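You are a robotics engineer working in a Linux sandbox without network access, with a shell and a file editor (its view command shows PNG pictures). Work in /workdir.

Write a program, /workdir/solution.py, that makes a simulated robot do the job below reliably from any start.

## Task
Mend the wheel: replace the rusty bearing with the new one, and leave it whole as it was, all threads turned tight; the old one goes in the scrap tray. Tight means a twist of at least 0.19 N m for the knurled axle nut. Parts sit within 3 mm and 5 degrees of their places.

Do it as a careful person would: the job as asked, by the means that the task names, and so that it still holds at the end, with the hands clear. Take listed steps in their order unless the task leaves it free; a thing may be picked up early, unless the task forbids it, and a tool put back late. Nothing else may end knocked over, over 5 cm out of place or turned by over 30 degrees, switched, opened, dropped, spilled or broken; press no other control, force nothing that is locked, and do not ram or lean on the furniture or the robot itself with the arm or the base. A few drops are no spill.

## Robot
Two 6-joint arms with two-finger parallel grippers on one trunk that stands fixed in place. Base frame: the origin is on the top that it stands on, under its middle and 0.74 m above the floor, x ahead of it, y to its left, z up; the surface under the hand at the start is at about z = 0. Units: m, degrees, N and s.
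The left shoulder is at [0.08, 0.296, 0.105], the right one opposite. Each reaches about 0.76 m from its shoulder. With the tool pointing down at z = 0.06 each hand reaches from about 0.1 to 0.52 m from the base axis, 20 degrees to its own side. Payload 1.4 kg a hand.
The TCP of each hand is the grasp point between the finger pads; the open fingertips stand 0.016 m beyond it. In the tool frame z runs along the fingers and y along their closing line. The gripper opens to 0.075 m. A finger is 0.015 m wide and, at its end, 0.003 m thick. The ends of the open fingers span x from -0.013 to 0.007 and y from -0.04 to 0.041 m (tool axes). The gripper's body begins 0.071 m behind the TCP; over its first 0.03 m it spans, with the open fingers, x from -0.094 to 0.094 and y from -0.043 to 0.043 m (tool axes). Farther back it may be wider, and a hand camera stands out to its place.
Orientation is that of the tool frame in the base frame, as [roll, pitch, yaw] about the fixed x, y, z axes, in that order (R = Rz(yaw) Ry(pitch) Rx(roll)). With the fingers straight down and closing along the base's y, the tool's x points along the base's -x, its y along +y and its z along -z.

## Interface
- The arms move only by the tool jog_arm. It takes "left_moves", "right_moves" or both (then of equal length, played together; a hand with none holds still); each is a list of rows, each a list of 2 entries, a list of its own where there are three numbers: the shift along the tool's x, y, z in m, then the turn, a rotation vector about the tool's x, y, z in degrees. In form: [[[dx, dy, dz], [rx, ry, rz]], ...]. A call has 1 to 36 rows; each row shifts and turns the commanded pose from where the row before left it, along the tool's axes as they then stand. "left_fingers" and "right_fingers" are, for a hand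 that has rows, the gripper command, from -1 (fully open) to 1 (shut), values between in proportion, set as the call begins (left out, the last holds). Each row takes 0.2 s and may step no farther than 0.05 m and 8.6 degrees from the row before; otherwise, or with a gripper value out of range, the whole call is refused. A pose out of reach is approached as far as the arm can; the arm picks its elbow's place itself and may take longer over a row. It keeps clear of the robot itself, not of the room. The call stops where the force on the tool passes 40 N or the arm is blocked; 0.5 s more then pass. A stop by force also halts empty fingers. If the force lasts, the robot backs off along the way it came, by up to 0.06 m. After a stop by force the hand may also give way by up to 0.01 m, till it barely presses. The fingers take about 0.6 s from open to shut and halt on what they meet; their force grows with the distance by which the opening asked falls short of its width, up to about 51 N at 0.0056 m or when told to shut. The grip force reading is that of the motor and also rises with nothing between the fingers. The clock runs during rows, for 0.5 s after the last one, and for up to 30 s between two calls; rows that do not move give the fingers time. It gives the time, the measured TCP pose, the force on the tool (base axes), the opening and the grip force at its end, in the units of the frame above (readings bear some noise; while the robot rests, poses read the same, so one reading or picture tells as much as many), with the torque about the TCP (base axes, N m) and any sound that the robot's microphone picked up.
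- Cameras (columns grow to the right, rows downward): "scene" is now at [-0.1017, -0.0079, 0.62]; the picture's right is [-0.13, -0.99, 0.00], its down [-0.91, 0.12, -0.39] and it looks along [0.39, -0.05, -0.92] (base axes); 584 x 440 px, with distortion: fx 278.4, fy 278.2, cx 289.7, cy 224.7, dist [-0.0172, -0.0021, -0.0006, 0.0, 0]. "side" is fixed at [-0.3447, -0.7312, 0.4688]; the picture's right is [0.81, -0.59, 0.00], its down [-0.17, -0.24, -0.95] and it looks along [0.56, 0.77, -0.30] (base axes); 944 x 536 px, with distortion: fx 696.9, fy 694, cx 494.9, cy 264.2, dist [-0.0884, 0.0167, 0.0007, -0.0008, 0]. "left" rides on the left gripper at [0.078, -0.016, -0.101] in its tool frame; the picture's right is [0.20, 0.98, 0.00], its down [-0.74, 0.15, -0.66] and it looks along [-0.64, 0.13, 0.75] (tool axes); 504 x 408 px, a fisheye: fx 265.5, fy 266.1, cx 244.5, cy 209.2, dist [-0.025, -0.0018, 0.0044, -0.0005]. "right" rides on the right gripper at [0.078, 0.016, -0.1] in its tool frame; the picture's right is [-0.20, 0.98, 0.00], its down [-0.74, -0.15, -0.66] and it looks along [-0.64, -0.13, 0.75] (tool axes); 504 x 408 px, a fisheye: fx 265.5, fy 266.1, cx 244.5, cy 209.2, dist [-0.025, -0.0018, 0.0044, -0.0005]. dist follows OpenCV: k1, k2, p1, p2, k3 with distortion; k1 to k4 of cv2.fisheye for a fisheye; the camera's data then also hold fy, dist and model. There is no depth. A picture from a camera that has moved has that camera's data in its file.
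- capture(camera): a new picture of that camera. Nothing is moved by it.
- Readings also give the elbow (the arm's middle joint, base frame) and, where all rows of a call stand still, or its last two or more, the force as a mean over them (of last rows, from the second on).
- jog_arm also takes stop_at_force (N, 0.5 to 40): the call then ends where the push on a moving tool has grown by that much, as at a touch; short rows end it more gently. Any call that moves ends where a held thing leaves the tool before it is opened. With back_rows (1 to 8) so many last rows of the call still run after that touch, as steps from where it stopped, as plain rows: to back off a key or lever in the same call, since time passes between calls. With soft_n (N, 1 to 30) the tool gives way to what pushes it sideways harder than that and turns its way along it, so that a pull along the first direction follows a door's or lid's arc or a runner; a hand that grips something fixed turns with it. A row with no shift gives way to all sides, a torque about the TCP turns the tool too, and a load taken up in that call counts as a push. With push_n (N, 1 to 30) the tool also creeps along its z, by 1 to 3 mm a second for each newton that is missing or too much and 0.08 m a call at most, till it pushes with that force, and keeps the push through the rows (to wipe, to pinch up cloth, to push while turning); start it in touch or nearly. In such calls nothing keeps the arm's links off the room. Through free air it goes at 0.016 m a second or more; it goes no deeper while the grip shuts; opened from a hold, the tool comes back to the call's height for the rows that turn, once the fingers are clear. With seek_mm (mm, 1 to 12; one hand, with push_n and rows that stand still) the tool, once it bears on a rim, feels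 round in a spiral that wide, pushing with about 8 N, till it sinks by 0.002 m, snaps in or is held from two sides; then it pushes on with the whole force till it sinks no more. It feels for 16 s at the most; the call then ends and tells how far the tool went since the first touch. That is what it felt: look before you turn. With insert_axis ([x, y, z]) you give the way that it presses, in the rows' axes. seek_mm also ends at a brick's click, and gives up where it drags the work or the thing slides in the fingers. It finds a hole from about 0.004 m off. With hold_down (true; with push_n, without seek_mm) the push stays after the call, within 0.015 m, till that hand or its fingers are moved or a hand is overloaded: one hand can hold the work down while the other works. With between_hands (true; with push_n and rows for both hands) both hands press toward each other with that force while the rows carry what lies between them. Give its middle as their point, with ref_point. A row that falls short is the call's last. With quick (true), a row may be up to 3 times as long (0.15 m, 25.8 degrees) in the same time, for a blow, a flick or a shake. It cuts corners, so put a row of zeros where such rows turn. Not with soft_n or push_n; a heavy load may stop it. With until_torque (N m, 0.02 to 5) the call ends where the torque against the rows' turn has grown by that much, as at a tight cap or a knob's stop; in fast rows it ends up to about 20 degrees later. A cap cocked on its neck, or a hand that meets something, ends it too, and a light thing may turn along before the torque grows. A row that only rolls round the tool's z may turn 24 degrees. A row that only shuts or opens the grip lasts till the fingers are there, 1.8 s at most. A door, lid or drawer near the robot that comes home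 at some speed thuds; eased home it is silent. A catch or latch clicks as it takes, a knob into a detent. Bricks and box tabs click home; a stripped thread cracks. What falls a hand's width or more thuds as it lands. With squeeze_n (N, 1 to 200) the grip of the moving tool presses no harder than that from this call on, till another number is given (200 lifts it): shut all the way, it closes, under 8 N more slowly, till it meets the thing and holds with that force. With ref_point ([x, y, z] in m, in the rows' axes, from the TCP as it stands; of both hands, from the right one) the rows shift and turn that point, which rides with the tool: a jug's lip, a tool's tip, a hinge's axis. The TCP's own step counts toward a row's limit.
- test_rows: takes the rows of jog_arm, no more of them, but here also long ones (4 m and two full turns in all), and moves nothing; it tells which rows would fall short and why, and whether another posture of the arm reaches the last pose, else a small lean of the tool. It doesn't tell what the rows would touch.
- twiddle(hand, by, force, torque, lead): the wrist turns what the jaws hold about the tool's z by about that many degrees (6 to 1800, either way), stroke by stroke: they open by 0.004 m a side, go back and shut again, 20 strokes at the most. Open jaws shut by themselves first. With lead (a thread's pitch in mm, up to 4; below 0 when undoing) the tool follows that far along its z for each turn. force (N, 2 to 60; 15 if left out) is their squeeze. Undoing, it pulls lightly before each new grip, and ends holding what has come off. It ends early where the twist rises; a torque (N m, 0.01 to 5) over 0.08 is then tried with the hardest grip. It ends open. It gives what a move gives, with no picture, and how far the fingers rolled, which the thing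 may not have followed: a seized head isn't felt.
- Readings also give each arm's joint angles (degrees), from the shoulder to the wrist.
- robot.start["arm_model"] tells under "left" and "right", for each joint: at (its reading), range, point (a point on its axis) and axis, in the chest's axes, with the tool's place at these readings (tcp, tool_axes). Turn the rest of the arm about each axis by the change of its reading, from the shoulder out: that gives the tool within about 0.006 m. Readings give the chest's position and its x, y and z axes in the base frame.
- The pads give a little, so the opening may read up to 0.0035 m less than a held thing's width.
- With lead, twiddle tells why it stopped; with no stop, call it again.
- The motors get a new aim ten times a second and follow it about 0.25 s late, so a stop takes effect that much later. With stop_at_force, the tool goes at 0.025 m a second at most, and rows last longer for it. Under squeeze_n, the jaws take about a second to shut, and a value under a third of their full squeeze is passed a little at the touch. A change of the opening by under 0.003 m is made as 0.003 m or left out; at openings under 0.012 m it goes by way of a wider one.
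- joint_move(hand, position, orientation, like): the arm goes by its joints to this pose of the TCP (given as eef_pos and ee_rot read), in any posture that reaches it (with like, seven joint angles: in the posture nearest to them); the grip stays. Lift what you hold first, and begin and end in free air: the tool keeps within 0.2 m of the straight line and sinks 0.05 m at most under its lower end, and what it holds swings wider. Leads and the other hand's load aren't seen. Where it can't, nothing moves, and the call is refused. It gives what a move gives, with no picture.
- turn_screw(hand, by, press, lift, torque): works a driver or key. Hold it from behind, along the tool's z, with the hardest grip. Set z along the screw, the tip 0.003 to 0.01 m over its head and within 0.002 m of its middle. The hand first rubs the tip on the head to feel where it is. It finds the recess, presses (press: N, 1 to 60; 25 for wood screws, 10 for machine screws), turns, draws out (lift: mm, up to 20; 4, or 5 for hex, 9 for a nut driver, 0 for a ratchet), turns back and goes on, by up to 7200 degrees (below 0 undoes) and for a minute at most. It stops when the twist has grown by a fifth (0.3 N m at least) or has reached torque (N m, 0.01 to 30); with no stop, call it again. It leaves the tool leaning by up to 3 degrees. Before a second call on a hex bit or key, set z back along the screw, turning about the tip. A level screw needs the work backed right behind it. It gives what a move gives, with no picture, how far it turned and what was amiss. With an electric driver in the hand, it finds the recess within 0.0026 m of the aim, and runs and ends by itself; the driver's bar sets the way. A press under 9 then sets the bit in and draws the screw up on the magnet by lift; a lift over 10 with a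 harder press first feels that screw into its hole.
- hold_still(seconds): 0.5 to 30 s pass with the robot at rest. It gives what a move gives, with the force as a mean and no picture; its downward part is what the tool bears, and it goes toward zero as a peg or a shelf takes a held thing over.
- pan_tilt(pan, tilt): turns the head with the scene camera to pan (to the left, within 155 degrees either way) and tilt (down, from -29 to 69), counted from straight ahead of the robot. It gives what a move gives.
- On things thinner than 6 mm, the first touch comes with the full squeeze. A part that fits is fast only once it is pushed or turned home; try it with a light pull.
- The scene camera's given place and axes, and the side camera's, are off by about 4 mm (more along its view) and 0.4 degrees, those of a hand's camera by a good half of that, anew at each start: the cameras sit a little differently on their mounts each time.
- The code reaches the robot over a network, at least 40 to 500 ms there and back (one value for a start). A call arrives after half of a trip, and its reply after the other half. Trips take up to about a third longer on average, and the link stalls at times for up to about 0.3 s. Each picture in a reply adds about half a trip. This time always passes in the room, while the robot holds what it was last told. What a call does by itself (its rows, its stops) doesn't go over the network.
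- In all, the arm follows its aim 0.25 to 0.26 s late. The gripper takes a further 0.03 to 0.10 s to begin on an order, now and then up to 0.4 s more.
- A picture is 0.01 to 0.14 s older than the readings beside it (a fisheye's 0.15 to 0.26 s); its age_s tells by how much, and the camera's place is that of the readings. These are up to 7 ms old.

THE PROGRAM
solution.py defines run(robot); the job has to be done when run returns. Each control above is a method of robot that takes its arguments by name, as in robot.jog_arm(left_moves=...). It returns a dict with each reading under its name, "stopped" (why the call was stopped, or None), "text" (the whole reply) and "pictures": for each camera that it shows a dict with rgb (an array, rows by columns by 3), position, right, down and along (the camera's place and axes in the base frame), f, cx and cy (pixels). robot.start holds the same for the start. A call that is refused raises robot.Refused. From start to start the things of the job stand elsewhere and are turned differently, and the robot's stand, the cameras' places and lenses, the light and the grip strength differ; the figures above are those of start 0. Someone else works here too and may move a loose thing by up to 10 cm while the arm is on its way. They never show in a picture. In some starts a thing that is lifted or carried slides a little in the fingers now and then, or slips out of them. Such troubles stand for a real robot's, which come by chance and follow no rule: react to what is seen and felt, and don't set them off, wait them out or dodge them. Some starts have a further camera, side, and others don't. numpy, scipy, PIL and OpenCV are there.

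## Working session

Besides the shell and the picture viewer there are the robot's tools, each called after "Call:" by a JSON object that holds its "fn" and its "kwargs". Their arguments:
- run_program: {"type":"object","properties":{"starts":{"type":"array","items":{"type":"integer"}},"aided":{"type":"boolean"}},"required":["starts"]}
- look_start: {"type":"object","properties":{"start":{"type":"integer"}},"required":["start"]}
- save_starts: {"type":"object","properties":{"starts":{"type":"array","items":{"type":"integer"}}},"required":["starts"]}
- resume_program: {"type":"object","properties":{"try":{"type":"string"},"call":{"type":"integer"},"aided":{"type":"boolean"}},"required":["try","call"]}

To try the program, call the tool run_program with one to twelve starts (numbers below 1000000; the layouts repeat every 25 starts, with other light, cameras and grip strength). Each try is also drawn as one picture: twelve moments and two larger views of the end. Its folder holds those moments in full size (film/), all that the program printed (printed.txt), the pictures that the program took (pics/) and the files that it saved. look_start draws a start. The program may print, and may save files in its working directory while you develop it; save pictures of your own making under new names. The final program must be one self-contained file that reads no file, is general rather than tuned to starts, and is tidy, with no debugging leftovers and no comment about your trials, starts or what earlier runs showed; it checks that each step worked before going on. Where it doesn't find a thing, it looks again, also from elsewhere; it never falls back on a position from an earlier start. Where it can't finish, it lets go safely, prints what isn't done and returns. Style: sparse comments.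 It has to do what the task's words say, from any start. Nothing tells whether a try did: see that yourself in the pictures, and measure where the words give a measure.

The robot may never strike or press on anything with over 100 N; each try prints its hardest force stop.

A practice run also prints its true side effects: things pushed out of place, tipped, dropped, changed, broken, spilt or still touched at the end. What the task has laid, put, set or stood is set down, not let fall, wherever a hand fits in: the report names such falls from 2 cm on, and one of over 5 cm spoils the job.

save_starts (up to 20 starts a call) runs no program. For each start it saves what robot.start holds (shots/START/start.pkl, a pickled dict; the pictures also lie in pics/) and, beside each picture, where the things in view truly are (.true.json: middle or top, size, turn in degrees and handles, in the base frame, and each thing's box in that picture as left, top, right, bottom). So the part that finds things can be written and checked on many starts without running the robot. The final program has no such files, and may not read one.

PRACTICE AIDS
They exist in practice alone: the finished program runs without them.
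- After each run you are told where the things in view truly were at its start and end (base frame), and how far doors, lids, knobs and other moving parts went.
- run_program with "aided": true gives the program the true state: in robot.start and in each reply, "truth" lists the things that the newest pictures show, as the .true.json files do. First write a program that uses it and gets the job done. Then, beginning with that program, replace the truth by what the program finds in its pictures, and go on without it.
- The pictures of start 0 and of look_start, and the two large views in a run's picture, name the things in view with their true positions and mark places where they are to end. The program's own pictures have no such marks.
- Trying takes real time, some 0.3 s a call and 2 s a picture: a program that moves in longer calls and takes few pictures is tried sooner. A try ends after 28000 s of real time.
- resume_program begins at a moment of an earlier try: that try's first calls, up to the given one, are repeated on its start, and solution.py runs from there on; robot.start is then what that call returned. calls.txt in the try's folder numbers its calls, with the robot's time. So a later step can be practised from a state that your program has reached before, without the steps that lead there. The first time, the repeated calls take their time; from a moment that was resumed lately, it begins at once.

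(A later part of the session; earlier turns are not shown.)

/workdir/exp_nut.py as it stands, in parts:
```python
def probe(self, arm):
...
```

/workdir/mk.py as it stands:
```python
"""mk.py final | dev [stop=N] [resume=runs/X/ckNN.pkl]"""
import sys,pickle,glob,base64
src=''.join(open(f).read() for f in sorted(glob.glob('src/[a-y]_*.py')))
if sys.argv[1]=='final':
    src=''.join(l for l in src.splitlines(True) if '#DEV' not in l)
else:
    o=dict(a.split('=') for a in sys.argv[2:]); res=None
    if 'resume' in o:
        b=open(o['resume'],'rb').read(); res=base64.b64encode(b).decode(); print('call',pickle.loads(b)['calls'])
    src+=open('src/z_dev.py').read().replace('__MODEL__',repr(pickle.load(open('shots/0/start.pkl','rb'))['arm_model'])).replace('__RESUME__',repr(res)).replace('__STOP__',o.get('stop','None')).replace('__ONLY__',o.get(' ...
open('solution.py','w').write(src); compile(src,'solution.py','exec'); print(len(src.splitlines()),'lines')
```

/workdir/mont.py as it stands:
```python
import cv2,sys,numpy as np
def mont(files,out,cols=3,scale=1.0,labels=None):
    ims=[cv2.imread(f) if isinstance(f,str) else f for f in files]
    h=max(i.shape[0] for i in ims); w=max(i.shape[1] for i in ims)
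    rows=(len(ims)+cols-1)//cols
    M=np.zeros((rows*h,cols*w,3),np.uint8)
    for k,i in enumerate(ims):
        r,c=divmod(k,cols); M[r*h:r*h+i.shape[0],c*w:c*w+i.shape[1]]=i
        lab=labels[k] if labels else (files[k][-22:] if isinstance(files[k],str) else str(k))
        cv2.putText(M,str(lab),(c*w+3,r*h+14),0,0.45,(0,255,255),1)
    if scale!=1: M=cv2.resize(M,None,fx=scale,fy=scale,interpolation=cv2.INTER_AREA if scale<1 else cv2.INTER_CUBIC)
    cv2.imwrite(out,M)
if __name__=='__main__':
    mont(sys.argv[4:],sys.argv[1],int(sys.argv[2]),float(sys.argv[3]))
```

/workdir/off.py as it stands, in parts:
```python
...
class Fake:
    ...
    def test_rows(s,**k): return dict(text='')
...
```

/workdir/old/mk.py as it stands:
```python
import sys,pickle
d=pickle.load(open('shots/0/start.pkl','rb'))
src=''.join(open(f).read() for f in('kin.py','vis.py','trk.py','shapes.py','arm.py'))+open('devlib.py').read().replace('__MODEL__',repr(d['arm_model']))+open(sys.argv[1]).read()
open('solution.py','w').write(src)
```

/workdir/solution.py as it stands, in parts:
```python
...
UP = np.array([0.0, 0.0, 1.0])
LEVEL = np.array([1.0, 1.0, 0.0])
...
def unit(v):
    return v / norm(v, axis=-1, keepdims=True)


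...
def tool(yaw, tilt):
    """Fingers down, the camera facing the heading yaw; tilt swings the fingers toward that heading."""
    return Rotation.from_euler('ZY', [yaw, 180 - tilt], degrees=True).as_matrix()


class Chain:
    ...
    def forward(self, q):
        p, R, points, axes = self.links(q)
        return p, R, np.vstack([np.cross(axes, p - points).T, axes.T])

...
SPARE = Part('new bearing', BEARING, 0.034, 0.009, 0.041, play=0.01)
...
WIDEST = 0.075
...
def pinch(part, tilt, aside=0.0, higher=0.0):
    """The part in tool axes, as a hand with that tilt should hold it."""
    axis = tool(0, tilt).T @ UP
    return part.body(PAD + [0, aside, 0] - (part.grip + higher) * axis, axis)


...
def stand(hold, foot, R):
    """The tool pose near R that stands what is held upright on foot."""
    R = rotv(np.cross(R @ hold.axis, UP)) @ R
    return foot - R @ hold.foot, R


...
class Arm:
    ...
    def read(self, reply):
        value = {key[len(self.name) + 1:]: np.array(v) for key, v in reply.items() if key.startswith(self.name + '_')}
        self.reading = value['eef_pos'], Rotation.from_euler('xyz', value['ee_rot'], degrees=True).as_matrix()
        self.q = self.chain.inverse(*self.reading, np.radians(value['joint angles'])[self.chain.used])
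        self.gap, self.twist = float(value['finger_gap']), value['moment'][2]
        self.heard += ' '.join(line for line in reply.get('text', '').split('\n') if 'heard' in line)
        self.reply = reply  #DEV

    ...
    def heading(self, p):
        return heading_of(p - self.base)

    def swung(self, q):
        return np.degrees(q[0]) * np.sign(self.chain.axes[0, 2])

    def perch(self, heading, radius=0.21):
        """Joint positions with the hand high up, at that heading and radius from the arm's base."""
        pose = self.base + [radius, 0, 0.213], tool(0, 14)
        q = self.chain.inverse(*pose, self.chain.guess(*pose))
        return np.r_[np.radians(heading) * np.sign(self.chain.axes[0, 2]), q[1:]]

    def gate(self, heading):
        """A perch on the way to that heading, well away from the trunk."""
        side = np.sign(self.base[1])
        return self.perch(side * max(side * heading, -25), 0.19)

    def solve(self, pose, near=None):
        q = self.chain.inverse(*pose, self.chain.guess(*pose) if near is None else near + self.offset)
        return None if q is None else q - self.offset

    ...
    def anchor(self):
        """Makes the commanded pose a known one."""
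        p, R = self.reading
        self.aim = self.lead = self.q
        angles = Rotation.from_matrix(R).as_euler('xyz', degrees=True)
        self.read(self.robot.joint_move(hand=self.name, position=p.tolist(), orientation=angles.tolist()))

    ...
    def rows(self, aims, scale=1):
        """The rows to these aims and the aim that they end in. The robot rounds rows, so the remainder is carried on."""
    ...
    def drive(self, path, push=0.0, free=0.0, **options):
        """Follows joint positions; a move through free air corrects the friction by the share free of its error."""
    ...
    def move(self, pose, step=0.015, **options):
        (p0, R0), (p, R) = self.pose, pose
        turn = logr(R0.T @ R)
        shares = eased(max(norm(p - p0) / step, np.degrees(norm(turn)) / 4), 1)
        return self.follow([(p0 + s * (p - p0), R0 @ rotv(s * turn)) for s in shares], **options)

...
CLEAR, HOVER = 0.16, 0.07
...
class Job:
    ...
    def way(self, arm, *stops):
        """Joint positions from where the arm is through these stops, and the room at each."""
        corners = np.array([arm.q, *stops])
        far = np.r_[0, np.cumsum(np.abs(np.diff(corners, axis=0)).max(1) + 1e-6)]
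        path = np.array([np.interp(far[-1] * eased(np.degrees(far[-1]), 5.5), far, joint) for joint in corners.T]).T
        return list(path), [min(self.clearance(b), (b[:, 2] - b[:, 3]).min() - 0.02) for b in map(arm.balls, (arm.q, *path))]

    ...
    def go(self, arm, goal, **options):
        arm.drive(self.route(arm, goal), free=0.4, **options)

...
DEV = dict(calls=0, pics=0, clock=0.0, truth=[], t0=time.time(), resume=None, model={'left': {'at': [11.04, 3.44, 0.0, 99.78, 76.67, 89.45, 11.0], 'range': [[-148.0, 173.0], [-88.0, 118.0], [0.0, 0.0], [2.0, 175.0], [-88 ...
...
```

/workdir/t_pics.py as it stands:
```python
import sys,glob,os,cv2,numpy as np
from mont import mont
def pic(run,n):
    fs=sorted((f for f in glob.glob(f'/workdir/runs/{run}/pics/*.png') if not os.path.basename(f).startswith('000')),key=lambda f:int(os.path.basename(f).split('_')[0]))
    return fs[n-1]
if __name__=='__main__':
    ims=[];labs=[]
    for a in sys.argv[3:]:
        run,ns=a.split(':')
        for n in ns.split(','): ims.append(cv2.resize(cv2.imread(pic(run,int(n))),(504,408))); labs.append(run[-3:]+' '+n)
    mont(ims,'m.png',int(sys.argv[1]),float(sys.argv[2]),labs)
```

Call:
{"fn": "run_program", "kwargs": {"starts": [18,43,17,5,3,13], "aided": true}}

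```text
start 18: the program ran to its end; ended at 184 s after 646 calls; force stops 0; side effects: none; picture: runs/047_start18/film.png
truly, at the start (base frame, m): bearing middle [0.004, -0.213, 0.008], turned 171.0 degrees; sack truck wheel middle [0.165, 0.0, 0.071], turned -90.0 degrees; bearing middle [0.165, 0.0, 0.1], turned -90.0 degrees; spacer collar middle [0.165, 0.0, 0.113], turned -90.0 degrees; knurled axle nut middle [0.165, 0.0, 0.127], turned -90.0 degrees; hub cap middle [0.165, 0.0, 0.144], turned -90.0 degrees; scrap tray inside top [0.26, -0.27, 0.004], turned -90.0 degrees; scrap tray middle [0.26, -0.27, 0.018], turned -90.0 degrees; leaflet middle [0.367, 0.088, 0.133], turned -91.0 degrees; bolt keep middle [0.315, 0.7, 0.012], turned -86.0 degrees; deadbolt middle [0.665, -0.06, 0.01], turned -11.0 degrees; door key middle [0.429, 0.785, 0.042], turned -90.0 degrees
truly, at the end (base frame, m): bearing middle [0.004, -0.213, 0.008], turned 171.0 degrees; sack truck wheel middle [0.165, 0.0, 0.071], turned -90.0 degrees; bearing middle [0.165, 0.0, 0.1], turned -90.0 degrees; spacer collar middle [0.165, 0.0, 0.113], turned -90.0 degrees; knurled axle nut middle [0.165, 0.0, 0.127], turned -90.0 degrees; hub cap middle [0.165, 0.0, 0.144], turned -90.0 degrees; scrap tray inside top [0.26, -0.27, 0.004], turned -90.0 degrees; scrap tray middle [0.26, -0.27, 0.018], turned -90.0 degrees; bolt keep middle [0.315, 0.7, 0.012], turned -86.0 degrees; leaflet middle [0.367, 0.088, 0.133], turned -91.0 degrees; door key middle [0.429, 0.785, 0.042], turned -90.0 degrees; lock cover middle [0.305, 0.84, 0.007], turned -90.0 degrees
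600, in run
    if skip_step(job, i, name): continue  #DEV
       ~~~~~~~~~^^^^^^^^^^^^^^
  File "solution.py", line 1713, in skip_step
    job.shift(job.right, SPARE, job.put_on)
    ~~~~~~~~~^^^^^^^^^^^^^^^^^^^^^^^^^^^^^^
  File "solution.py", line 1563, in shift
    raise Trouble(f'the {part.name} could not be put in its place')
<run_path>.Trouble: the new bearing could not be put in its place

start 43: the program ran to its end; ended at 308 s after 481 calls; force stops 0; side effects: none; picture: runs/047_start43/film.png
truly, at the start (base frame, m): bearing middle [0.004, -0.213, 0.008], turned 171.0 degrees; sack truck wheel middle [0.165, 0.0, 0.071], turned -90.0 degrees; bearing middle [0.165, 0.0, 0.1], turned -90.0 degrees; spacer collar middle [0.165, 0.0, 0.113], turned -90.0 degrees; knurled axle nut middle [0.165, 0.0, 0.127], turned -90.0 degrees; hub cap middle [0.165, 0.0, 0.144], turned -90.0 degrees; scrap tray inside top [0.26, -0.27, 0.004], turned -90.0 degrees; scrap tray middle [0.26, -0.27, 0.018], turned -90.0 degrees; leaflet middle [0.367, 0.089, 0.133], turned -91.0 degrees; bolt keep middle [0.315, 0.7, 0.012], turned -86.0 degrees; deadbolt middle [0.665, -0.06, 0.01], turned -11.0 degrees; door key middle [0.429, 0.785, 0.042], turned -90.0 degrees
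truly, at the end (base frame, m): bearing middle [0.004, -0.213, 0.008], turned 171.0 degrees; sack truck wheel middle [0.165, 0.0, 0.071], turned -90.0 degrees; bearing middle [0.165, 0.0, 0.1], turned -90.0 degrees; spacer collar middle [0.165, 0.0, 0.113], turned -90.0 degrees; knurled axle nut middle [0.165, 0.0, 0.127], turned -90.0 degrees; hub cap middle [0.165, 0.0, 0.144], turned -90.0 degrees; scrap tray inside top [0.26, -0.27, 0.004], turned -90.0 degrees; scrap tray middle [0.26, -0.27, 0.018], turned -90.0 degrees; bolt keep middle [0.315, 0.7, 0.012], turned -86.0 degrees; leaflet middle [0.367, 0.089, 0.133], turned -91.0 degrees; door key middle [0.429, 0.785, 0.042], turned -90.0 degrees; lock cover middle [0.305, 0.84, 0.007], turned -90.0 degrees
600, in run
    if skip_step(job, i, name): continue  #DEV
       ~~~~~~~~~^^^^^^^^^^^^^^
  File "solution.py", line 1713, in skip_step
    job.shift(job.right, SPARE, job.put_on)
    ~~~~~~~~~^^^^^^^^^^^^^^^^^^^^^^^^^^^^^^
  File "solution.py", line 1563, in shift
    raise Trouble(f'the {part.name} could not be put in its place')
<run_path>.Trouble: the new bearing could not be put in its place

start 17: the program ran to its end; ended at 90 s after 53 calls; force stops 0; side effects: inner bearing is still touched; picture: runs/047_start17/film.png
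truly, at the start (base frame, m): bearing middle [-0.003, -0.113, 0.008], turned -132.0 degrees; sack truck wheel middle [0.165, -0.05, 0.071], turned -90.0 degrees; bearing middle [0.165, -0.05, 0.1], turned -90.0 degrees; spacer collar middle [0.165, -0.05, 0.113], turned -90.0 degrees; knurled axle nut middle [0.165, -0.05, 0.127], turned -90.0 degrees; hub cap middle [0.165, -0.05, 0.144], turned -90.0 degrees; scrap tray inside top [0.26, -0.32, 0.004], turned -90.0 degrees; scrap tray middle [0.26, -0.32, 0.018], turned -90.0 degrees; leaflet middle [0.447, -0.079, 0.133], turned -85.0 degrees; bolt keep middle [0.315, 0.65, 0.012], turned -86.0 degrees; way bar (green end pushed in: it drives in; red: o middle [0.514, 0.713, 0.108], slid to 0.005 (shut -0.005, open 0.005); electric cross screwdriver middle [0.519, 0.713, 0.159], turned -90.0 degrees; deadbolt middle [0.665, -0.11, 0.01], turned -11.0 degrees; electric cross screwdriver shaft middle [0.52, 0.713, 0.055], turned to -0.0 degrees (shut 0.0, open 360.0); door key middle [0.429, 0.735, 0.042], turned -90.0 degrees
truly, at the end (base frame, m): bearing middle [0.164, -0.051, 0.165], turned -28.0 degrees; sack truck wheel middle [0.165, -0.05, 0.071], turned -90.0 degrees; bearing middle [0.165, -0.05, 0.1], turned -90.0 degrees; spacer collar middle [0.165, -0.05, 0.113], turned -90.0 degrees; knurled axle nut middle [0.165, -0.05, 0.127], turned -90.0 degrees; hub cap middle [0.165, -0.05, 0.144], turned -90.0 degrees; scrap tray inside top [0.26, -0.32, 0.004], turned -90.0 degrees; leaflet middle [0.447, -0.079, 0.133], turned -85.0 degrees; bolt keep middle [0.315, 0.65, 0.012], turned -86.0 degrees; scrap tray middle [0.26, -0.32, 0.018], turned -90.0 degrees; door key middle [0.429, 0.735,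 0.042], turned -90.0 degrees; lock cover middle [0.305, 0.79, 0.007], turned -90.0 degrees; electric cross screwdriver middle [0.519, 0.713, 0.159], turned -90.0 degrees; way bar (green end pushed in: it drives in; red: o middle [0.514, 0.713, 0.108], slid to 0.005 (shut -0.005, open 0.005); square spindle middle [0.425, 0.78, 0.033], turned -90.0 degrees
truly, parts that move: way bar (green end pushed in: it drives in; red: o slides from -5 (shut) to 5 (open) mm: 5 at the start, 5 to 5 on the way, 5 at the end; electric cross screwdriver shaft turns from 0 (shut) to 360 (open) degrees: -0 at the start, -0 to -0 on the way, -0 at the end
The wheel is mended.

start 5: the program ran to its end; ended at 166 s after 268 calls; force stops 0; side effects: inner bearing is still touched; picture: runs/047_start5/film.png
truly, at the start (base frame, m): bearing middle [0.161, -0.194, 0.008], turned -138.0 degrees; sack truck wheel middle [0.165, 0.05, 0.071], turned -90.0 degrees; bearing middle [0.165, 0.05, 0.1], turned -90.0 degrees; spacer collar middle [0.165, 0.05, 0.113], turned -90.0 degrees; knurled axle nut middle [0.165, 0.05, 0.127], turned -90.0 degrees; hub cap middle [0.165, 0.05, 0.144], turned -90.0 degrees; scrap tray inside top [0.26, -0.22, 0.004], turned -90.0 degrees; leaflet middle [0.39, 0.139, 0.133], turned -95.0 degrees; scrap tray middle [0.26, -0.22, 0.018], turned -90.0 degrees; deadbolt middle [0.665, -0.01, 0.01], turned -11.0 degrees
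truly, at the end (base frame, m): bearing middle [0.168, 0.048, 0.164], turned -103.0 degrees; sack truck wheel middle [0.165, 0.05, 0.071], turned -90.0 degrees; bearing middle [0.165, 0.05, 0.1], turned -90.0 degrees; spacer collar middle [0.165, 0.05, 0.113], turned -90.0 degrees; knurled axle nut middle [0.165, 0.05, 0.127], turned -90.0 degrees; hub cap middle [0.165, 0.05, 0.144], turned -90.0 degrees; scrap tray inside top [0.256, -0.209, 0.004], turned -83.0 degrees; leaflet middle [0.39, 0.139, 0.133], turned -95.0 degrees; scrap tray middle [0.256, -0.209, 0.018], turned -83.0 degrees; bolt keep middle [0.315, 0.75, 0.012], turned -86.0 degrees
The wheel is mended.

start 3: the program ran to its end; ended at 100 s after 135 calls; force stops 0; side effects: inner bearing is still touched; picture: runs/047_start3/film.png
truly, at the start (base frame, m): bearing middle [0.121, -0.193, 0.008], turned 81.0 degrees; sack truck wheel middle [0.165, 0.0, 0.071], turned -90.0 degrees; bearing middle [0.165, 0.0, 0.1], turned -90.0 degrees; spacer collar middle [0.165, 0.0, 0.113], turned -90.0 degrees; knurled axle nut middle [0.165, 0.0, 0.127], turned -90.0 degrees; hub cap middle [0.165, 0.0, 0.144], turned -90.0 degrees; scrap tray inside top [0.26, -0.27, 0.004], turned -90.0 degrees; scrap tray middle [0.26, -0.27, 0.018], turned -90.0 degrees; leaflet middle [0.413, 0.108, 0.133], turned -85.0 degrees; deadbolt middle [0.665, -0.06, 0.01], turned -11.0 degrees; bolt keep middle [0.315, 0.7, 0.012], turned -86.0 degrees
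truly, at the end (base frame, m): bearing middle [0.167, -0.005, 0.164], turned -13.0 degrees; sack truck wheel middle [0.165, 0.0, 0.071], turned -90.0 degrees; bearing middle [0.165, 0.0, 0.1], turned -90.0 degrees; spacer collar middle [0.165, 0.0, 0.113], turned -90.0 degrees; knurled axle nut middle [0.165, 0.0, 0.127], turned -90.0 degrees; hub cap middle [0.165, 0.0, 0.144], turned -90.0 degrees; scrap tray inside top [0.26, -0.27, 0.004], turned -90.0 degrees; leaflet middle [0.413, 0.108, 0.133], turned -85.0 degrees; scrap tray middle [0.26, -0.27, 0.018], turned -90.0 degrees; bolt keep middle [0.315, 0.7, 0.012], turned -86.0 degrees; door key middle [0.429, 0.785, 0.042], turned -90.0 degrees; lock cover middle [0.305, 0.84, 0.007], turned -90.0 degrees
The wheel is mended.

start 13: the program ran to its end; ended at 155 s after 387 calls; force stops 0; side effects: inner bearing is still touched; picture: runs/047_start13/film.png
truly, at the start (base frame, m): bearing middle [0.028, -0.146, 0.008], turned -109.0 degrees; sack truck wheel middle [0.165, -0.05, 0.071], turned -90.0 degrees; bearing middle [0.165, -0.05, 0.1], turned -90.0 degrees; spacer collar middle [0.165, -0.05, 0.113], turned -90.0 degrees; knurled axle nut middle [0.165, -0.05, 0.127], turned -90.0 degrees; hub cap middle [0.165, -0.05, 0.144], turned -90.0 degrees; scrap tray inside top [0.26, -0.32, 0.004], turned -90.0 degrees; scrap tray middle [0.26, -0.32, 0.018], turned -90.0 degrees; leaflet middle [0.437, 0.033, 0.133], turned -109.0 degrees; deadbolt middle [0.665, -0.11, 0.01], turned -11.0 degrees; bolt keep middle [0.315, 0.65, 0.012], turned -86.0 degrees; way bar (green end pushed in: it drives in; red: o middle [0.514, 0.713, 0.108], slid to 0.005 (shut -0.005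, open 0.005); electric cross screwdriver middle [0.519, 0.713, 0.159], turned -90.0 degrees; electric cross screwdriver shaft middle [0.52, 0.713, 0.055], turned to -0.0 degrees (shut 0.0, open 360.0); door key middle [0.429, 0.735, 0.042], turned -90.0 degrees
truly, at the end (base frame, m): bearing middle [0.166, -0.053, 0.163], turned 26.0 degrees; sack truck wheel middle [0.165, -0.05, 0.071], turned -90.0 degrees; bearing middle [0.165, -0.05, 0.1], turned -90.0 degrees; spacer collar middle [0.165, -0.05, 0.113], turned -90.0 degrees; knurled axle nut middle [0.165, -0.05, 0.127], turned -90.0 degrees; hub cap middle [0.165, -0.05, 0.144], turned -90.0 degrees; scrap tray inside top [0.26, -0.32, 0.004], turned -90.0 degrees; leaflet middle [0.437, 0.033, 0.133], turned -109.0 degrees; bolt keep middle [0.315, 0.65, 0.012], turned -86.0 degrees; scrap tray middle [0.26, -0.32, 0.018], turned -90.0 degrees; lock cover middle [0.305, 0.79, 0.007], turned -90.0 degrees; door key middle [0.429, 0.735, 0.042], turned -90.0 degrees; electric cross screwdriver middle [0.519, 0.713, 0.159], turned -90.0 degrees; way bar (green end pushed in: it drives in; red: o middle [0.514, 0.713, 0.108], slid to 0.005 (shut -0.005, open 0.005); square spindle middle [0.425, 0.78, 0.033], turned -90.0 degrees
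truly, parts that move: way bar (green end pushed in: it drives in; red: o slides from -5 (shut) to 5 (open) mm: 5 at the start, 5 to 5 on the way, 5 at the end; electric cross screwdriver shaft turns from 0 (shut) to 360 (open) degrees: -0 at the start, -0 to -0 on the way, -0 at the end
The wheel is mended.
```

```bash
cd /workdir; for s in 18 43 5 3 13; do echo "== $s"; grep -v "  try\|route\|fit axle\|camera\|postures\|tray\|step 0\|fit hold" runs/047_start$s/log.txt | cut -c1-170 | head -18; done; grep "  try" runs/047_start5/log.txt | head -30 | cut -c1-150
```

```text
== 18
  15 survey [164.   2.   0.] (array([ 0.3, -0.3,  0. ]), 90) (array([0.3, 0.1, 0. ]), 0) [ 0.  -0.2  0. ]
  48   approach [   8. -212.    0.] [ 2.6  0.2 -1.  -1.5  1.1 -0.9]
  48   chose tilt -25 yaw 100 aside 55 room 40 passing 27 grade 2
  73   fit new bearing q=0.92 [ 4.1 -0.5  5.3] [-0.4 -0.1] pic 11
  82   approach [  11.9 -214.3    0. ] [ 2.6  0.1 -0.  -2.6  0.8 -0.1]
  82   chose tilt -25 yaw 110 aside 55 room 32 passing 22 grade 2
 104   fit new bearing q=0.95 [0.2 0.  0.2] [-0.2 -0.1] pic 12
 113   approach [  12.1 -214.4    0. ] [ 2.6  0.1 -0.  -2.6  0.8 -0.1]
new bearing: the right hand cannot get to the new bearing
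 135   approach [  12.1 -214.4    0. ] [-0.5  0.3  0.2  1.6  0.6 -0.2]
new bearing: the left hand cannot get to the new bearing
 150   approach [  12.1 -214.4    0. ] [ 2.6  0.1 -0.  -2.6  0.8 -0.1]
new bearing: the right hand cannot get to the new bearing
 172   approach [  12.1 -214.4    0. ] [-0.5  0.3  0.2  1.6  0.6 -0.2]
new bearing: the left hand cannot get to the new bearing
Traceback (most recent call last):
  File "solution.py", line 1733, in run
    _run(Spy(robot))
== 43
  19 survey [164.  -4.   0.] (array([ 0.3, -0.3,  0. ]), 90) (array([0.3, 0.1, 0. ]), 0) [ 0.  -0.2  0. ]
  62   approach [   6. -216.    0.] [ 1.8 -0.8 -0.1 -1.1  1.1 -1.9]
  62   chose tilt -25 yaw 100 aside 55 room 38 passing 31 grade 2
 136   fit new bearing q=0.97 [13.1  3.5  5.5] [-0.1  0.1] pic 11
 147   approach [  19.3 -214.5    0. ] [ 1.9 -0.9  0.9 -2.2  0.9 -1. ]
new bearing: the right hand cannot get to the new bearing
 202   approach [  19.3 -214.5    0. ] [-0.2  1.5 -1.1  1.5  0.5 -0. ]
new bearing: the left hand cannot get to the new bearing
 230   approach [  19.3 -214.5    0. ] [ 1.9 -0.9  0.9 -2.2  0.9 -1. ]
new bearing: the right hand cannot get to the new bearing
 285   approach [  19.3 -214.5    0. ] [-0.2  1.5 -1.1  1.5  0.5 -0. ]
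new bearing: the left hand cannot get to the new bearing
Traceback (most recent call last):
  File "solution.py", line 1733, in run
    _run(Spy(robot))
    ~~~~^^^^^^^^^^^^
  File "solution.py", line 1600, in run
    if skip_step(job, i, name): continue  #DEV
== 5
  16 survey [160.  48.   0.] (array([ 0.3, -0.2,  0. ]), 90) (array([0.3, 0.1, 0. ]), -4) [ 0.2 -0.2  0. ]
  52   approach [ 160. -194.    0.] [ 1.3 -0.  -0.   0.7  2.3 -0.3]
  52   chose tilt -25 yaw -80 aside -8 room 2 passing 38 grade 7
  71   fit new bearing q=0.90 [-5.3 -2.8  1.2] [-0.2  0.3] pic 11
  74   fit new bearing q=0.90 [ 0.6 -0.5 -1.9] [-0.2 -0.1] pic 12
  76   settle [-4.1  9.4 20.8] [ 4.7  1.7 -0.5]
  78   settle [-4.2 10.5 21.1] [ 4.8  1.8 -0.7]
  82   grip new bearing gap 0.0 35.1 TRUE [ 161 -194    0] t0 y-138
  89   approach [ 155.5 -197.2    0. ] [ 1.3 -0.1 -0.1  0.8  2.2 -0.2]
  89   chose tilt 5 yaw -50 aside 0 room 17 passing 33 grade 5
 112   fit new bearing q=0.80 [ 4.  -0.   0.1] [-0.6  0.2] pic 14
 115   fit new bearing q=0.75 [ 0.4  0.6 -0.6] [0.2 0.3] pic 15
 117   settle [-0.3 -1.1 -0.6] [-0.4  0.2 -0.1]
 119   grip new bearing gap 40.1 54.7 TRUE [ 161 -197    0] t0 y-139
 131   set down [ 377.2 -215.5    0.5] depth 0.004 TRUE [ 379 -217    0] t1 y-122
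 136   fit new bearing q=0.75 [-1.4 -1.8  2.5] [-0.5 -0. ] pic 20
 139   approach [ 374.9 -217.6    0. ] [ 1.3  0.2 -0.   0.8  2.1 -0.3]
 139   chose tilt -25 yaw -80 aside 0 room 30 passing 46 grade 7
== 3
  18 survey [162.   2.   0.] (array([ 0.3, -0.3,  0. ]), 90) (array([0.3, 0.1, 0. ]), 4) [ 0.1 -0.2  0. ]
  56   approach [ 122. -192.    0.] [ 3.8 -0.5 -0.5 -3.1 -0.2 -4. ]
  56   chose tilt -25 yaw -20 aside 0 room 8 passing 29 grade 7
  81   fit new bearing q=0.79 [8.3 0.6 2.6] [-0.2  0.2] pic 11
  84   fit new bearing q=0.90 [ 1.6  0.4 -1.2] [-0.4  0. ] pic 12
  87   settle [-0.1 -0.2  0.8] [0.1 0.1 0. ]
  88   grip new bearing gap 40.0 59.8 TRUE [ 121 -193    0] t0 y81
 100 HOLDING TRUE [167  -5 156] t1 y-13
The wheel is mended.
== 13
  17 survey [164. -42.   0.] (array([ 0.3, -0.3,  0. ]), 90) (array([0.3, 0.1, 0. ]), -18) [ 0.  -0.1  0. ]
  52   approach [  30. -140.    0.] [ 3.5  0.9 -1.1 -1.9  0.5 -1.7]
  52   chose tilt -25 yaw 70 aside 8 room 14 passing 21 grade 4
 100   fit new bearing q=0.94 [-10.4   0.3   2.4] [ 0.  -0.2] pic 11
 108   approach [  20.  -141.1    0. ] [ 3.5  1.2 -0.7 -2.2  0.4 -1.6]
 108   chose tilt -35 yaw 60 aside 0 room 22 passing 24 grade 7
 132   fit new bearing q=0.69 [-0.1 -0.3 -1.4] [-0.   0.2] pic 12
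 134   fit new bearing q=0.81 [-0.9 -1.7  0.5] [ 0.1 -0.1] pic 13
 137   settle [0.1 0.2 2.2] [-0.   0.  -0.1]
 139   grip new bearing gap 41.1 56.5 TRUE [  28 -145    0] t0 y-109
 154 HOLDING TRUE [166 -53 155] t2 y26
The wheel is mended.
  52   try tilt -25 yaw 120 aside 0 room 19 passing 12 grade 0 31 rows row 15: the arm would meet the robot's body; short by 0.004 m and 1.0 degre
  52   try tilt -25 yaw 120 aside 0 room 19 passing 12 grade 0 31 rows row 15: the arm would meet the robot's body; short by 0.004 m and 1.0 degre
  52   try tilt -25 yaw 110 aside 0 room 17 passing 25 grade 0 30 rows row 15: the arm would meet the robot's body; short by 0.015 m and 1.0 degre
  52   try tilt -25 yaw 110 aside 0 room 17 passing 25 grade 0 30 rows row 15: the arm would meet the robot's body; short by 0.015 m and 1.0 degre
  52   try tilt -31 yaw 120 aside 0 room 19 passing 12 grade 0 32 rows row 16: the arm would meet the robot's body; short by 0.004 m and 2.0 degre
  52   try tilt -19 yaw 120 aside 0 room 18 passing 11 grade 0 33 rows row 18: the arm would meet the robot's body; short by 0.042 m and 3.0 degre
  52   try tilt -19 yaw 110 aside 0 room 17 passing 27 grade 0 31 rows row 16: the arm would meet the robot's body; short by 0.008 m and 1.0 degre
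  52   try tilt -15 yaw 120 aside 0 room 18 passing 11 grade 0 34 rows row 20: the arm would meet the robot's body; short by 0.008 m and 2.0 degre
  52   try tilt -25 yaw 100 aside 0 room 12 passing 28 grade 0 30 rows row 15: the arm would meet the robot's body; short by 0.012 m and 1.0 degre
  52   try tilt -25 yaw 100 aside 0 room 12 passing 28 grade 0 30 rows row 15: the arm would meet the robot's body; short by 0.012 m and 1.0 degre
  52   try tilt -15 yaw 110 aside 0 room 17 passing 26 grade 0 32 rows row 18: the arm would meet the robot's body; short by 0.016 m and 4.0 degre
  52   try tilt -25 yaw 120 aside 8 room 18 passing 20 grade 0 32 rows row 17: the arm would meet the robot's body; short by 0.012 m and 1.0 degre
  52   try tilt -19 yaw 100 aside 0 room 12 passing 29 grade 0 30 rows row 16: the arm would meet the robot's body; short by 0.016 m and 4.0 degre
  52   try tilt -25 yaw 110 aside -8 room 17 passing 18 grade 0 31 rows row 16: the arm would meet the robot's body; short by 0.02 m and 1.0 degree
  52   try tilt -25 yaw 90 aside 0 room 9 passing 33 grade 0 29 rows row 15: the arm would meet the robot's body; short by 0.006 m and 1.0 degre
  52   try tilt -25 yaw 90 aside 0 room 9 passing 33 grade 0 29 rows row 15: the arm would meet the robot's body; short by 0.006 m and 1.0 degre
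  52   try tilt -15 yaw 100 aside 0 room 13 passing 29 grade 0 31 rows row 17: the arm would meet the robot's body; short by 0.009 m and 2.0 degre
  52   try tilt -31 yaw 110 aside 0 room 10 passing 23 grade 0 31 rows row 16: the arm would meet the robot's body; short by 0.025 m and 2.0 degre
  52   try tilt -19 yaw 120 aside 8 room 18 passing 19 grade 0 33 rows row 19: the arm would meet the robot's body; short by 0.015 m and 4.0 degre
  52   try tilt -31 yaw 120 aside 8 room 18 passing 20 grade 0 32 rows row 17: the arm would meet the robot's body; short by 0.02 m and 2.0 degree
  52   try tilt -25 yaw 80 aside 0 room 6 passing 36 grade 0 28 rows row 18: the arm would meet the robot's body; short by 0.018 m and 5.0 degre
  52   try tilt -25 yaw 80 aside 0 room 6 passing 36 grade 0 28 rows row 18: the arm would meet the robot's body; short by 0.018 m and 5.0 degre
  52   try tilt -19 yaw 110 aside -8 room 17 passing 20 grade 0 31 rows row 16: the arm would meet the robot's body; short by 0.012 m and 1.0 degre
  52   try tilt -19 yaw 90 aside 0 room 9 passing 31 grade 0 28 rows row 17: the arm would meet the robot's body; short by 0.042 m and 4.0 degre
  52   try tilt -25 yaw 100 aside -8 room 13 passing 20 grade 0 30 rows row 15: the arm would meet the robot's body; short by 0.02 m and 1.0 degree
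  52   try tilt -35 yaw 120 aside 0 room 10 passing 13 grade 0 32 rows row 16: the arm would meet the robot's body; short by 0.004 m and 2.0 degre
  52   try tilt -15 yaw 90 aside 0 room 9 passing 31 grade 0 29 rows row 18: the arm would meet the robot's body; short by 0.004 m and 0.0 degre
  52   try tilt -25 yaw 130 aside 0 room 4 passing -3 grade 0 
  52   try tilt -25 yaw 130 aside 0 room 4 passing -3 grade 0 
  52   try tilt -19 yaw 80 aside 0 room 6 passing 36 grade 0 28 rows row 18: the arm would meet the robot's body; short by 0.01 m and 2.0 degree
```

```bash
cd /workdir && cat > exp_18c.py <<'E'

DRIVES=[]; DEV={'clock':0}
def log(*a): pass
def note(*a): pass
def run(robot):
    import re
    job=Job(robot); out=[]
    for arm in (job.left,job.right):
        arm.anchor(); p,R=arm.pose
        arm.move((p + 0.04 * unit(arm.base - p * LEVEL) + 0.02 * UP, R), opening=WIDEST)
        job.go(arm,arm.perch(0))
    foot=np.array([0.0193,-0.2145,0]); part=SPARE
    arm=job.right; arm.offset=np.radians([1.9,-0.9,0.9,-2.2,0.9,-1.0]); job.go(arm,arm.gate(100))
    top, rim = part.shape.height + 0.002, WIDEST / 2 + part.shape.radius - 0.0035
    away=unit(foot-arm.base)
    hold=pinch(part,-25,rim,top-part.grip); R=tool(arm.heading(foot)+100,-25)
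    job.go(arm,arm.perch(110,0.17))
    arm.drive(job.way(arm,arm.solve(stand(hold,foot+0.07*UP+0.02*away,R)))[0])
    robot.capture(camera='side'); robot.capture(camera='scene')
    ds=np.arange(0.024,-0.025,-0.002)
    for tilt in (-45,-35,-25,-15,-5):
      hold=pinch(part,tilt,rim,top-part.grip)
      for z in (0,0.02,0.04,0.07):
        line='tilt %3d z %2.0f: '%(tilt,z*1000)
        for yaw in (60,80,90,100,110,120,130):
            R=tool(arm.heading(foot)+yaw,tilt)
            js=[arm.solve(stand(hold,foot+z*UP+d*away,R)) for d in ds]
            if any(q is None for q in js): line+='    x'; continue
            path=[arm.q+(js[0]-arm.q)*s for s in np.linspace(0,1,7)[1:-1]]+js
            t=robot.test_rows(right_moves=arm.rows(path,np.inf)[0])['text']
            n=int(re.findall(r'\(row (\d+)',t)[0]) if 'short' in t else 0
            line+='   ok' if not n else '  arc' if n<6 else ' %3.0f%s'%(ds[n-6]*1000,'b' if 'body' in t else 'j')
        out.append(line)
    out.append(t)
    open('log.txt','w').write('\n'.join(out)+'\n')
E
python3 mk.py final && cat exp_18c.py >> solution.py
```

```text
1567 lines
```

Call:
{"fn": "run_program", "kwargs": {"starts": [43], "aided": true}}

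```text
start 43: the program ran to its end; ended at 85 s after 155 calls; force stops 0; side effects: none; picture: runs/048_start43/film.png
truly, at the start (base frame, m): bearing middle [0.004, -0.213, 0.008], turned 171.0 degrees; sack truck wheel middle [0.165, 0.0, 0.071], turned -90.0 degrees; bearing middle [0.165, 0.0, 0.1], turned -90.0 degrees; spacer collar middle [0.165, 0.0, 0.113], turned -90.0 degrees; knurled axle nut middle [0.165, 0.0, 0.127], turned -90.0 degrees; hub cap middle [0.165, 0.0, 0.144], turned -90.0 degrees; scrap tray inside top [0.26, -0.27, 0.004], turned -90.0 degrees; scrap tray middle [0.26, -0.27, 0.018], turned -90.0 degrees; leaflet middle [0.367, 0.089, 0.133], turned -91.0 degrees; bolt keep middle [0.315, 0.7, 0.012], turned -86.0 degrees; deadbolt middle [0.665, -0.06, 0.01], turned -11.0 degrees; door key middle [0.429, 0.785, 0.042], turned -90.0 degrees
truly, at the end (base frame, m): bearing middle [0.004, -0.213, 0.008], turned 171.0 degrees; sack truck wheel middle [0.165, 0.0, 0.071], turned -90.0 degrees; bearing middle [0.165, 0.0, 0.1], turned -90.0 degrees; spacer collar middle [0.165, 0.0, 0.113], turned -90.0 degrees; knurled axle nut middle [0.165, 0.0, 0.127], turned -90.0 degrees; hub cap middle [0.165, 0.0, 0.144], turned -90.0 degrees; scrap tray inside top [0.26, -0.27, 0.004], turned -90.0 degrees; leaflet middle [0.367, 0.089, 0.133], turned -91.0 degrees; scrap tray middle [0.26, -0.27, 0.018], turned -90.0 degrees; bolt keep middle [0.315, 0.7, 0.012], turned -86.0 degrees
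```

```bash
cd /workdir && cat runs/048_start43/log.txt; ls runs/048_start43/pics
```

```text
tilt -45 z  0:    ok   ok   ok   ok  -0j  24j  arc
tilt -45 z 20:    ok   ok   ok   ok  -0j  24j  arc
tilt -45 z 40:    ok   ok   ok   ok  -0j  20j  arc
tilt -45 z 70:   24j   ok   ok   ok  -0j  20j  arc
tilt -35 z  0:    ok   ok   ok   ok   ok   8j  24j
tilt -35 z 20:    ok   ok   ok   ok   ok   8j  24j
tilt -35 z 40:    ok   ok   ok   ok   ok   8j  24j
tilt -35 z 70:    ok   ok   ok   ok -18j   8j  24j
tilt -25 z  0:    ok   ok   ok   ok   ok   ok   4j
tilt -25 z 20:    ok   ok   ok   ok   ok   ok   4j
tilt -25 z 40:    ok   ok   ok   ok   ok   ok   ok
tilt -25 z 70:    ok   ok   ok   ok   ok -16j   4j
tilt -15 z  0:    ok   ok   ok   ok   ok   ok   ok
tilt -15 z 20:    ok   ok   ok   ok   ok   ok   ok
tilt -15 z 40:    ok   ok   ok   ok   ok   ok   ok
tilt -15 z 70:    ok   ok   ok   ok   ok   ok   ok
tilt  -5 z  0:    6b   ok   ok   ok   ok   ok   ok
tilt  -5 z 20:    6b   ok   ok   ok   ok   ok   ok
tilt  -5 z 40:    6b   ok   ok   ok   ok   ok   ok
tilt  -5 z 70:    ok   ok   ok   ok   ok   ok   ok
every row is in reach
000_left.json
000_left.png
000_right.json
000_right.png
000_scene.json
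000_scene.png
000_side.json
000_side.png
018_side.json
018_side.png
019_scene.json
019_scene.png
```

```bash
cd /workdir && grep -A400 " 147   approach" runs/047_start43/log.txt | grep "^ 147" | grep "aside 55" | cut -c1-170 | head -12; grep -A400 " 113   approach" runs/047_start18/log.txt | grep "^ 113" | grep "aside 55" | cut -c1-170 | head; python3 t_pics.py 2 1 048_start43:18,19
```

```text
 147   try tilt -25 yaw 100 aside 55 room 33 passing 27 grade 0 36 rows row 29: the arm would meet the robot's body; short by 0.028 m and 1.0 degre
 147   try tilt -25 yaw 90 aside 55 room 36 passing 28 grade 0 36 rows row 22: the arm would meet the robot's body; short by 0.003 m and 1.0 degre
 147   try tilt -25 yaw 110 aside 55 room 29 passing 27 grade 0 36 rows row 29: the arm would meet the robot's body; short by 0.029 m and 1.0 degre
 147   try tilt -25 yaw 80 aside 55 room 40 passing 29 grade 0 36 rows row 22: the arm would meet the robot's body; short by 0.006 m and 2.0 degre
 147   try tilt -25 yaw 70 aside 55 room 43 passing 31 grade 0 36 rows row 22: the arm would meet the robot's body; short by 0.009 m and 3.0 degre
 147   try tilt -25 yaw 60 aside 55 room 41 passing 32 grade 0 36 rows row 22: the arm would meet the robot's body; short by 0.013 m and 3.0 degre
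 147   try tilt -25 yaw 50 aside 55 room 30 passing 33 grade 0 36 rows row 21: the arm would meet the robot's body; short by 0.016 m and 2.0 degre
 147   try tilt -25 yaw 120 aside 55 room 24 passing 25 grade 0 36 rows row 26: the arm would meet the robot's body; short by 0.004 m and 1.0 degre
 147   try tilt -15 yaw 60 aside 55 room 40 passing 32 grade 0 36 rows row 22: the arm would meet the robot's body; short by 0.013 m and 3.0 degre
 147   try tilt -15 yaw 70 aside 55 room 38 passing 31 grade 0 36 rows row 22: the arm would meet the robot's body; short by 0.01 m and 2.0 degree
 147   try tilt -15 yaw 50 aside 55 room 29 passing 23 grade 0 36 rows row 21: the arm would meet the robot's body; short by 0.016 m and 1.0 degre
 147   try tilt -15 yaw 80 aside 55 room 36 passing 31 grade 0 36 rows row 22: the arm would meet the robot's body; short by 0.007 m and 2.0 degre
 113   try tilt -25 yaw 100 aside 55 room 36 passing 23 grade 0 36 rows row 29: the arm would meet the robot's body; short by 0.025 m and 1.0 degre
 113   try tilt -25 yaw 90 aside 55 room 40 passing 24 grade 0 36 rows row 29: the arm would meet the robot's body; short by 0.028 m and 1.0 degre
 113   try tilt -25 yaw 80 aside 55 room 43 passing 25 grade 0 36 rows row 22: the arm would meet the robot's body; short by 0.005 m and 1.0 degre
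 113   try tilt -25 yaw 70 aside 55 room 47 passing 26 grade 0 36 rows row 22: the arm would meet the robot's body; short by 0.009 m and 2.0 degre
 113   try tilt -25 yaw 110 aside 55 room 32 passing 23 grade 0 36 rows row 29: the arm would meet the robot's body; short by 0.006 m and 0.0 degre
 113   try tilt -25 yaw 60 aside 55 room 41 passing 27 grade 0 36 rows row 22: the arm would meet the robot's body; short by 0.013 m and 3.0 degre
 113   try tilt -25 yaw 50 aside 55 room 40 passing 28 grade 0 36 rows row 21: the arm would meet the robot's body; short by 0.014 m and 1.0 degre
 113   try tilt -15 yaw 70 aside 55 room 41 passing 27 grade 0 36 rows row 22: the arm would meet the robot's body; short by 0.009 m and 2.0 degre
 113   try tilt -15 yaw 60 aside 55 room 42 passing 28 grade 0 36 rows row 22: the arm would meet the robot's body; short by 0.012 m and 3.0 degre
 113   try tilt -15 yaw 80 aside 55 room 40 passing 26 grade 0 36 rows row 22: the arm would meet the robot's body; short by 0.005 m and 1.0 degreTraceback (most recent call last):
  File "/workdir/t_pics.py", line 10, in <module>
    for n in ns.split(','): ims.append(cv2.resize(cv2.imread(pic(run,int(n))),(504,408))); labs.append(run[-3:]+' '+n)
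                                                             ~~~^^^^^^^^^^^^
  File "/workdir/t_pics.py", line 5, in pic
    return fs[n-1]
           ~~^^^^^
IndexError: list index out of range
```

View /workdir/m.png

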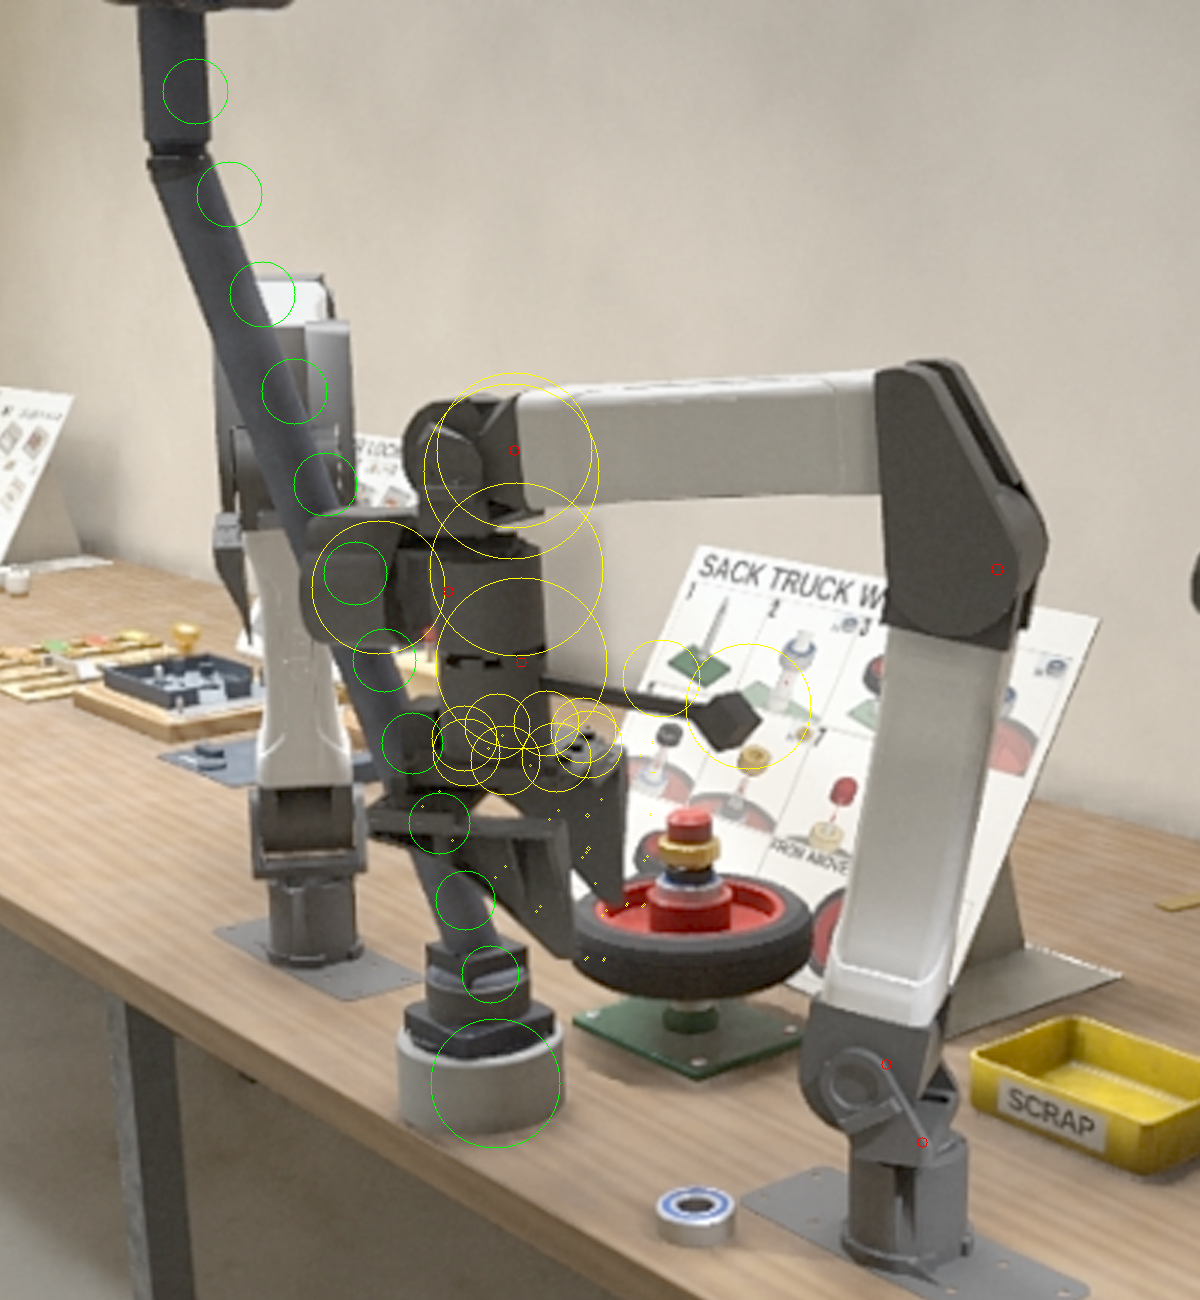

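```bash
cd /workdir && python3 - <<'E'
s=open('exp_18c.py').read()
i=s.index("    job.go(arm,arm.perch(110,0.17))")
s=s[:i]+'''    def probe(tag,js,lead=True):
        aims=arm.aims(js)[0] if lead else js
        t=robot.test_rows(right_moves=arm.rows(aims,np.inf)[0])['text']
        out.append(tag+' '+str(len(js))+' '+t[:330])
        return aims
    goal=arm.solve(stand(hold,foot+HOVER*UP,R))
    for where in ('gate','hover'):
        path=job.way(arm,arm.perch(arm.swung(goal),0.17),goal)[0] if where=='gate' else [arm.q]
        if len(path)>16: path=[path[i] for i in np.linspace(0,len(path)-1,16).round().astype(int)]
        dip=[arm.solve(stand(hold,foot+z*UP,R),goal) for z in (0.05,0.035,0.035,0.02,0.01,0,0,0.005,0.01,0.02,0.035,0.05,0.07)]
        probe(where+' plain',path+dip,False)
        aims=probe(where+' lead',path+dip)
        for q,a in zip(dip,aims[len(path):]):
            out.append('   %s %s %s'%(np.degrees(q).round(1),np.degrees(a-q).round(1),((arm.chain.forward(a)[0]-arm.chain.forward(q)[0])*1000).round()))
        if where=='gate': arm.drive(job.way(arm,arm.perch(arm.swung(goal),0.17),goal)[0])
    robot.capture(camera='side'); robot.capture(camera='scene')
    open('log.txt','w').write('\\n'.join(out)+'\\n')
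'''
open('exp_18d.py','w').write(s)
E
python3 mk.py final && cat exp_18d.py >> solution.py
```

```text
1567 lines
```

Call:
{"fn": "run_program", "kwargs": {"starts": [43], "aided": true}}

```text
start 43: the program ran to its end; ended at 28 s after 18 calls; force stops 0; side effects: none; picture: runs/049_start43/film.png
truly, at the start (base frame, m): bearing middle [0.004, -0.213, 0.008], turned 171.0 degrees; sack truck wheel middle [0.165, 0.0, 0.071], turned -90.0 degrees; bearing middle [0.165, 0.0, 0.1], turned -90.0 degrees; spacer collar middle [0.165, 0.0, 0.113], turned -90.0 degrees; knurled axle nut middle [0.165, 0.0, 0.127], turned -90.0 degrees; hub cap middle [0.165, 0.0, 0.144], turned -90.0 degrees; scrap tray inside top [0.26, -0.27, 0.004], turned -90.0 degrees; scrap tray middle [0.26, -0.27, 0.018], turned -90.0 degrees; leaflet middle [0.367, 0.089, 0.133], turned -91.0 degrees; bolt keep middle [0.315, 0.7, 0.012], turned -86.0 degrees; deadbolt middle [0.665, -0.06, 0.01], turned -11.0 degrees; door key middle [0.429, 0.785, 0.042], turned -90.0 degrees
truly, at the end (base frame, m): bearing middle [0.004, -0.213, 0.008], turned 171.0 degrees; sack truck wheel middle [0.165, 0.0, 0.071], turned -90.0 degrees; bearing middle [0.165, 0.0, 0.1], turned -90.0 degrees; spacer collar middle [0.165, 0.0, 0.113], turned -90.0 degrees; knurled axle nut middle [0.165, 0.0, 0.127], turned -90.0 degrees; hub cap middle [0.165, 0.0, 0.144], turned -90.0 degrees; scrap tray inside top [0.26, -0.27, 0.004], turned -90.0 degrees; leaflet middle [0.367, 0.089, 0.133], turned -91.0 degrees; scrap tray middle [0.26, -0.27, 0.018], turned -90.0 degrees; bolt keep middle [0.315, 0.7, 0.012], turned -86.0 degrees
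```

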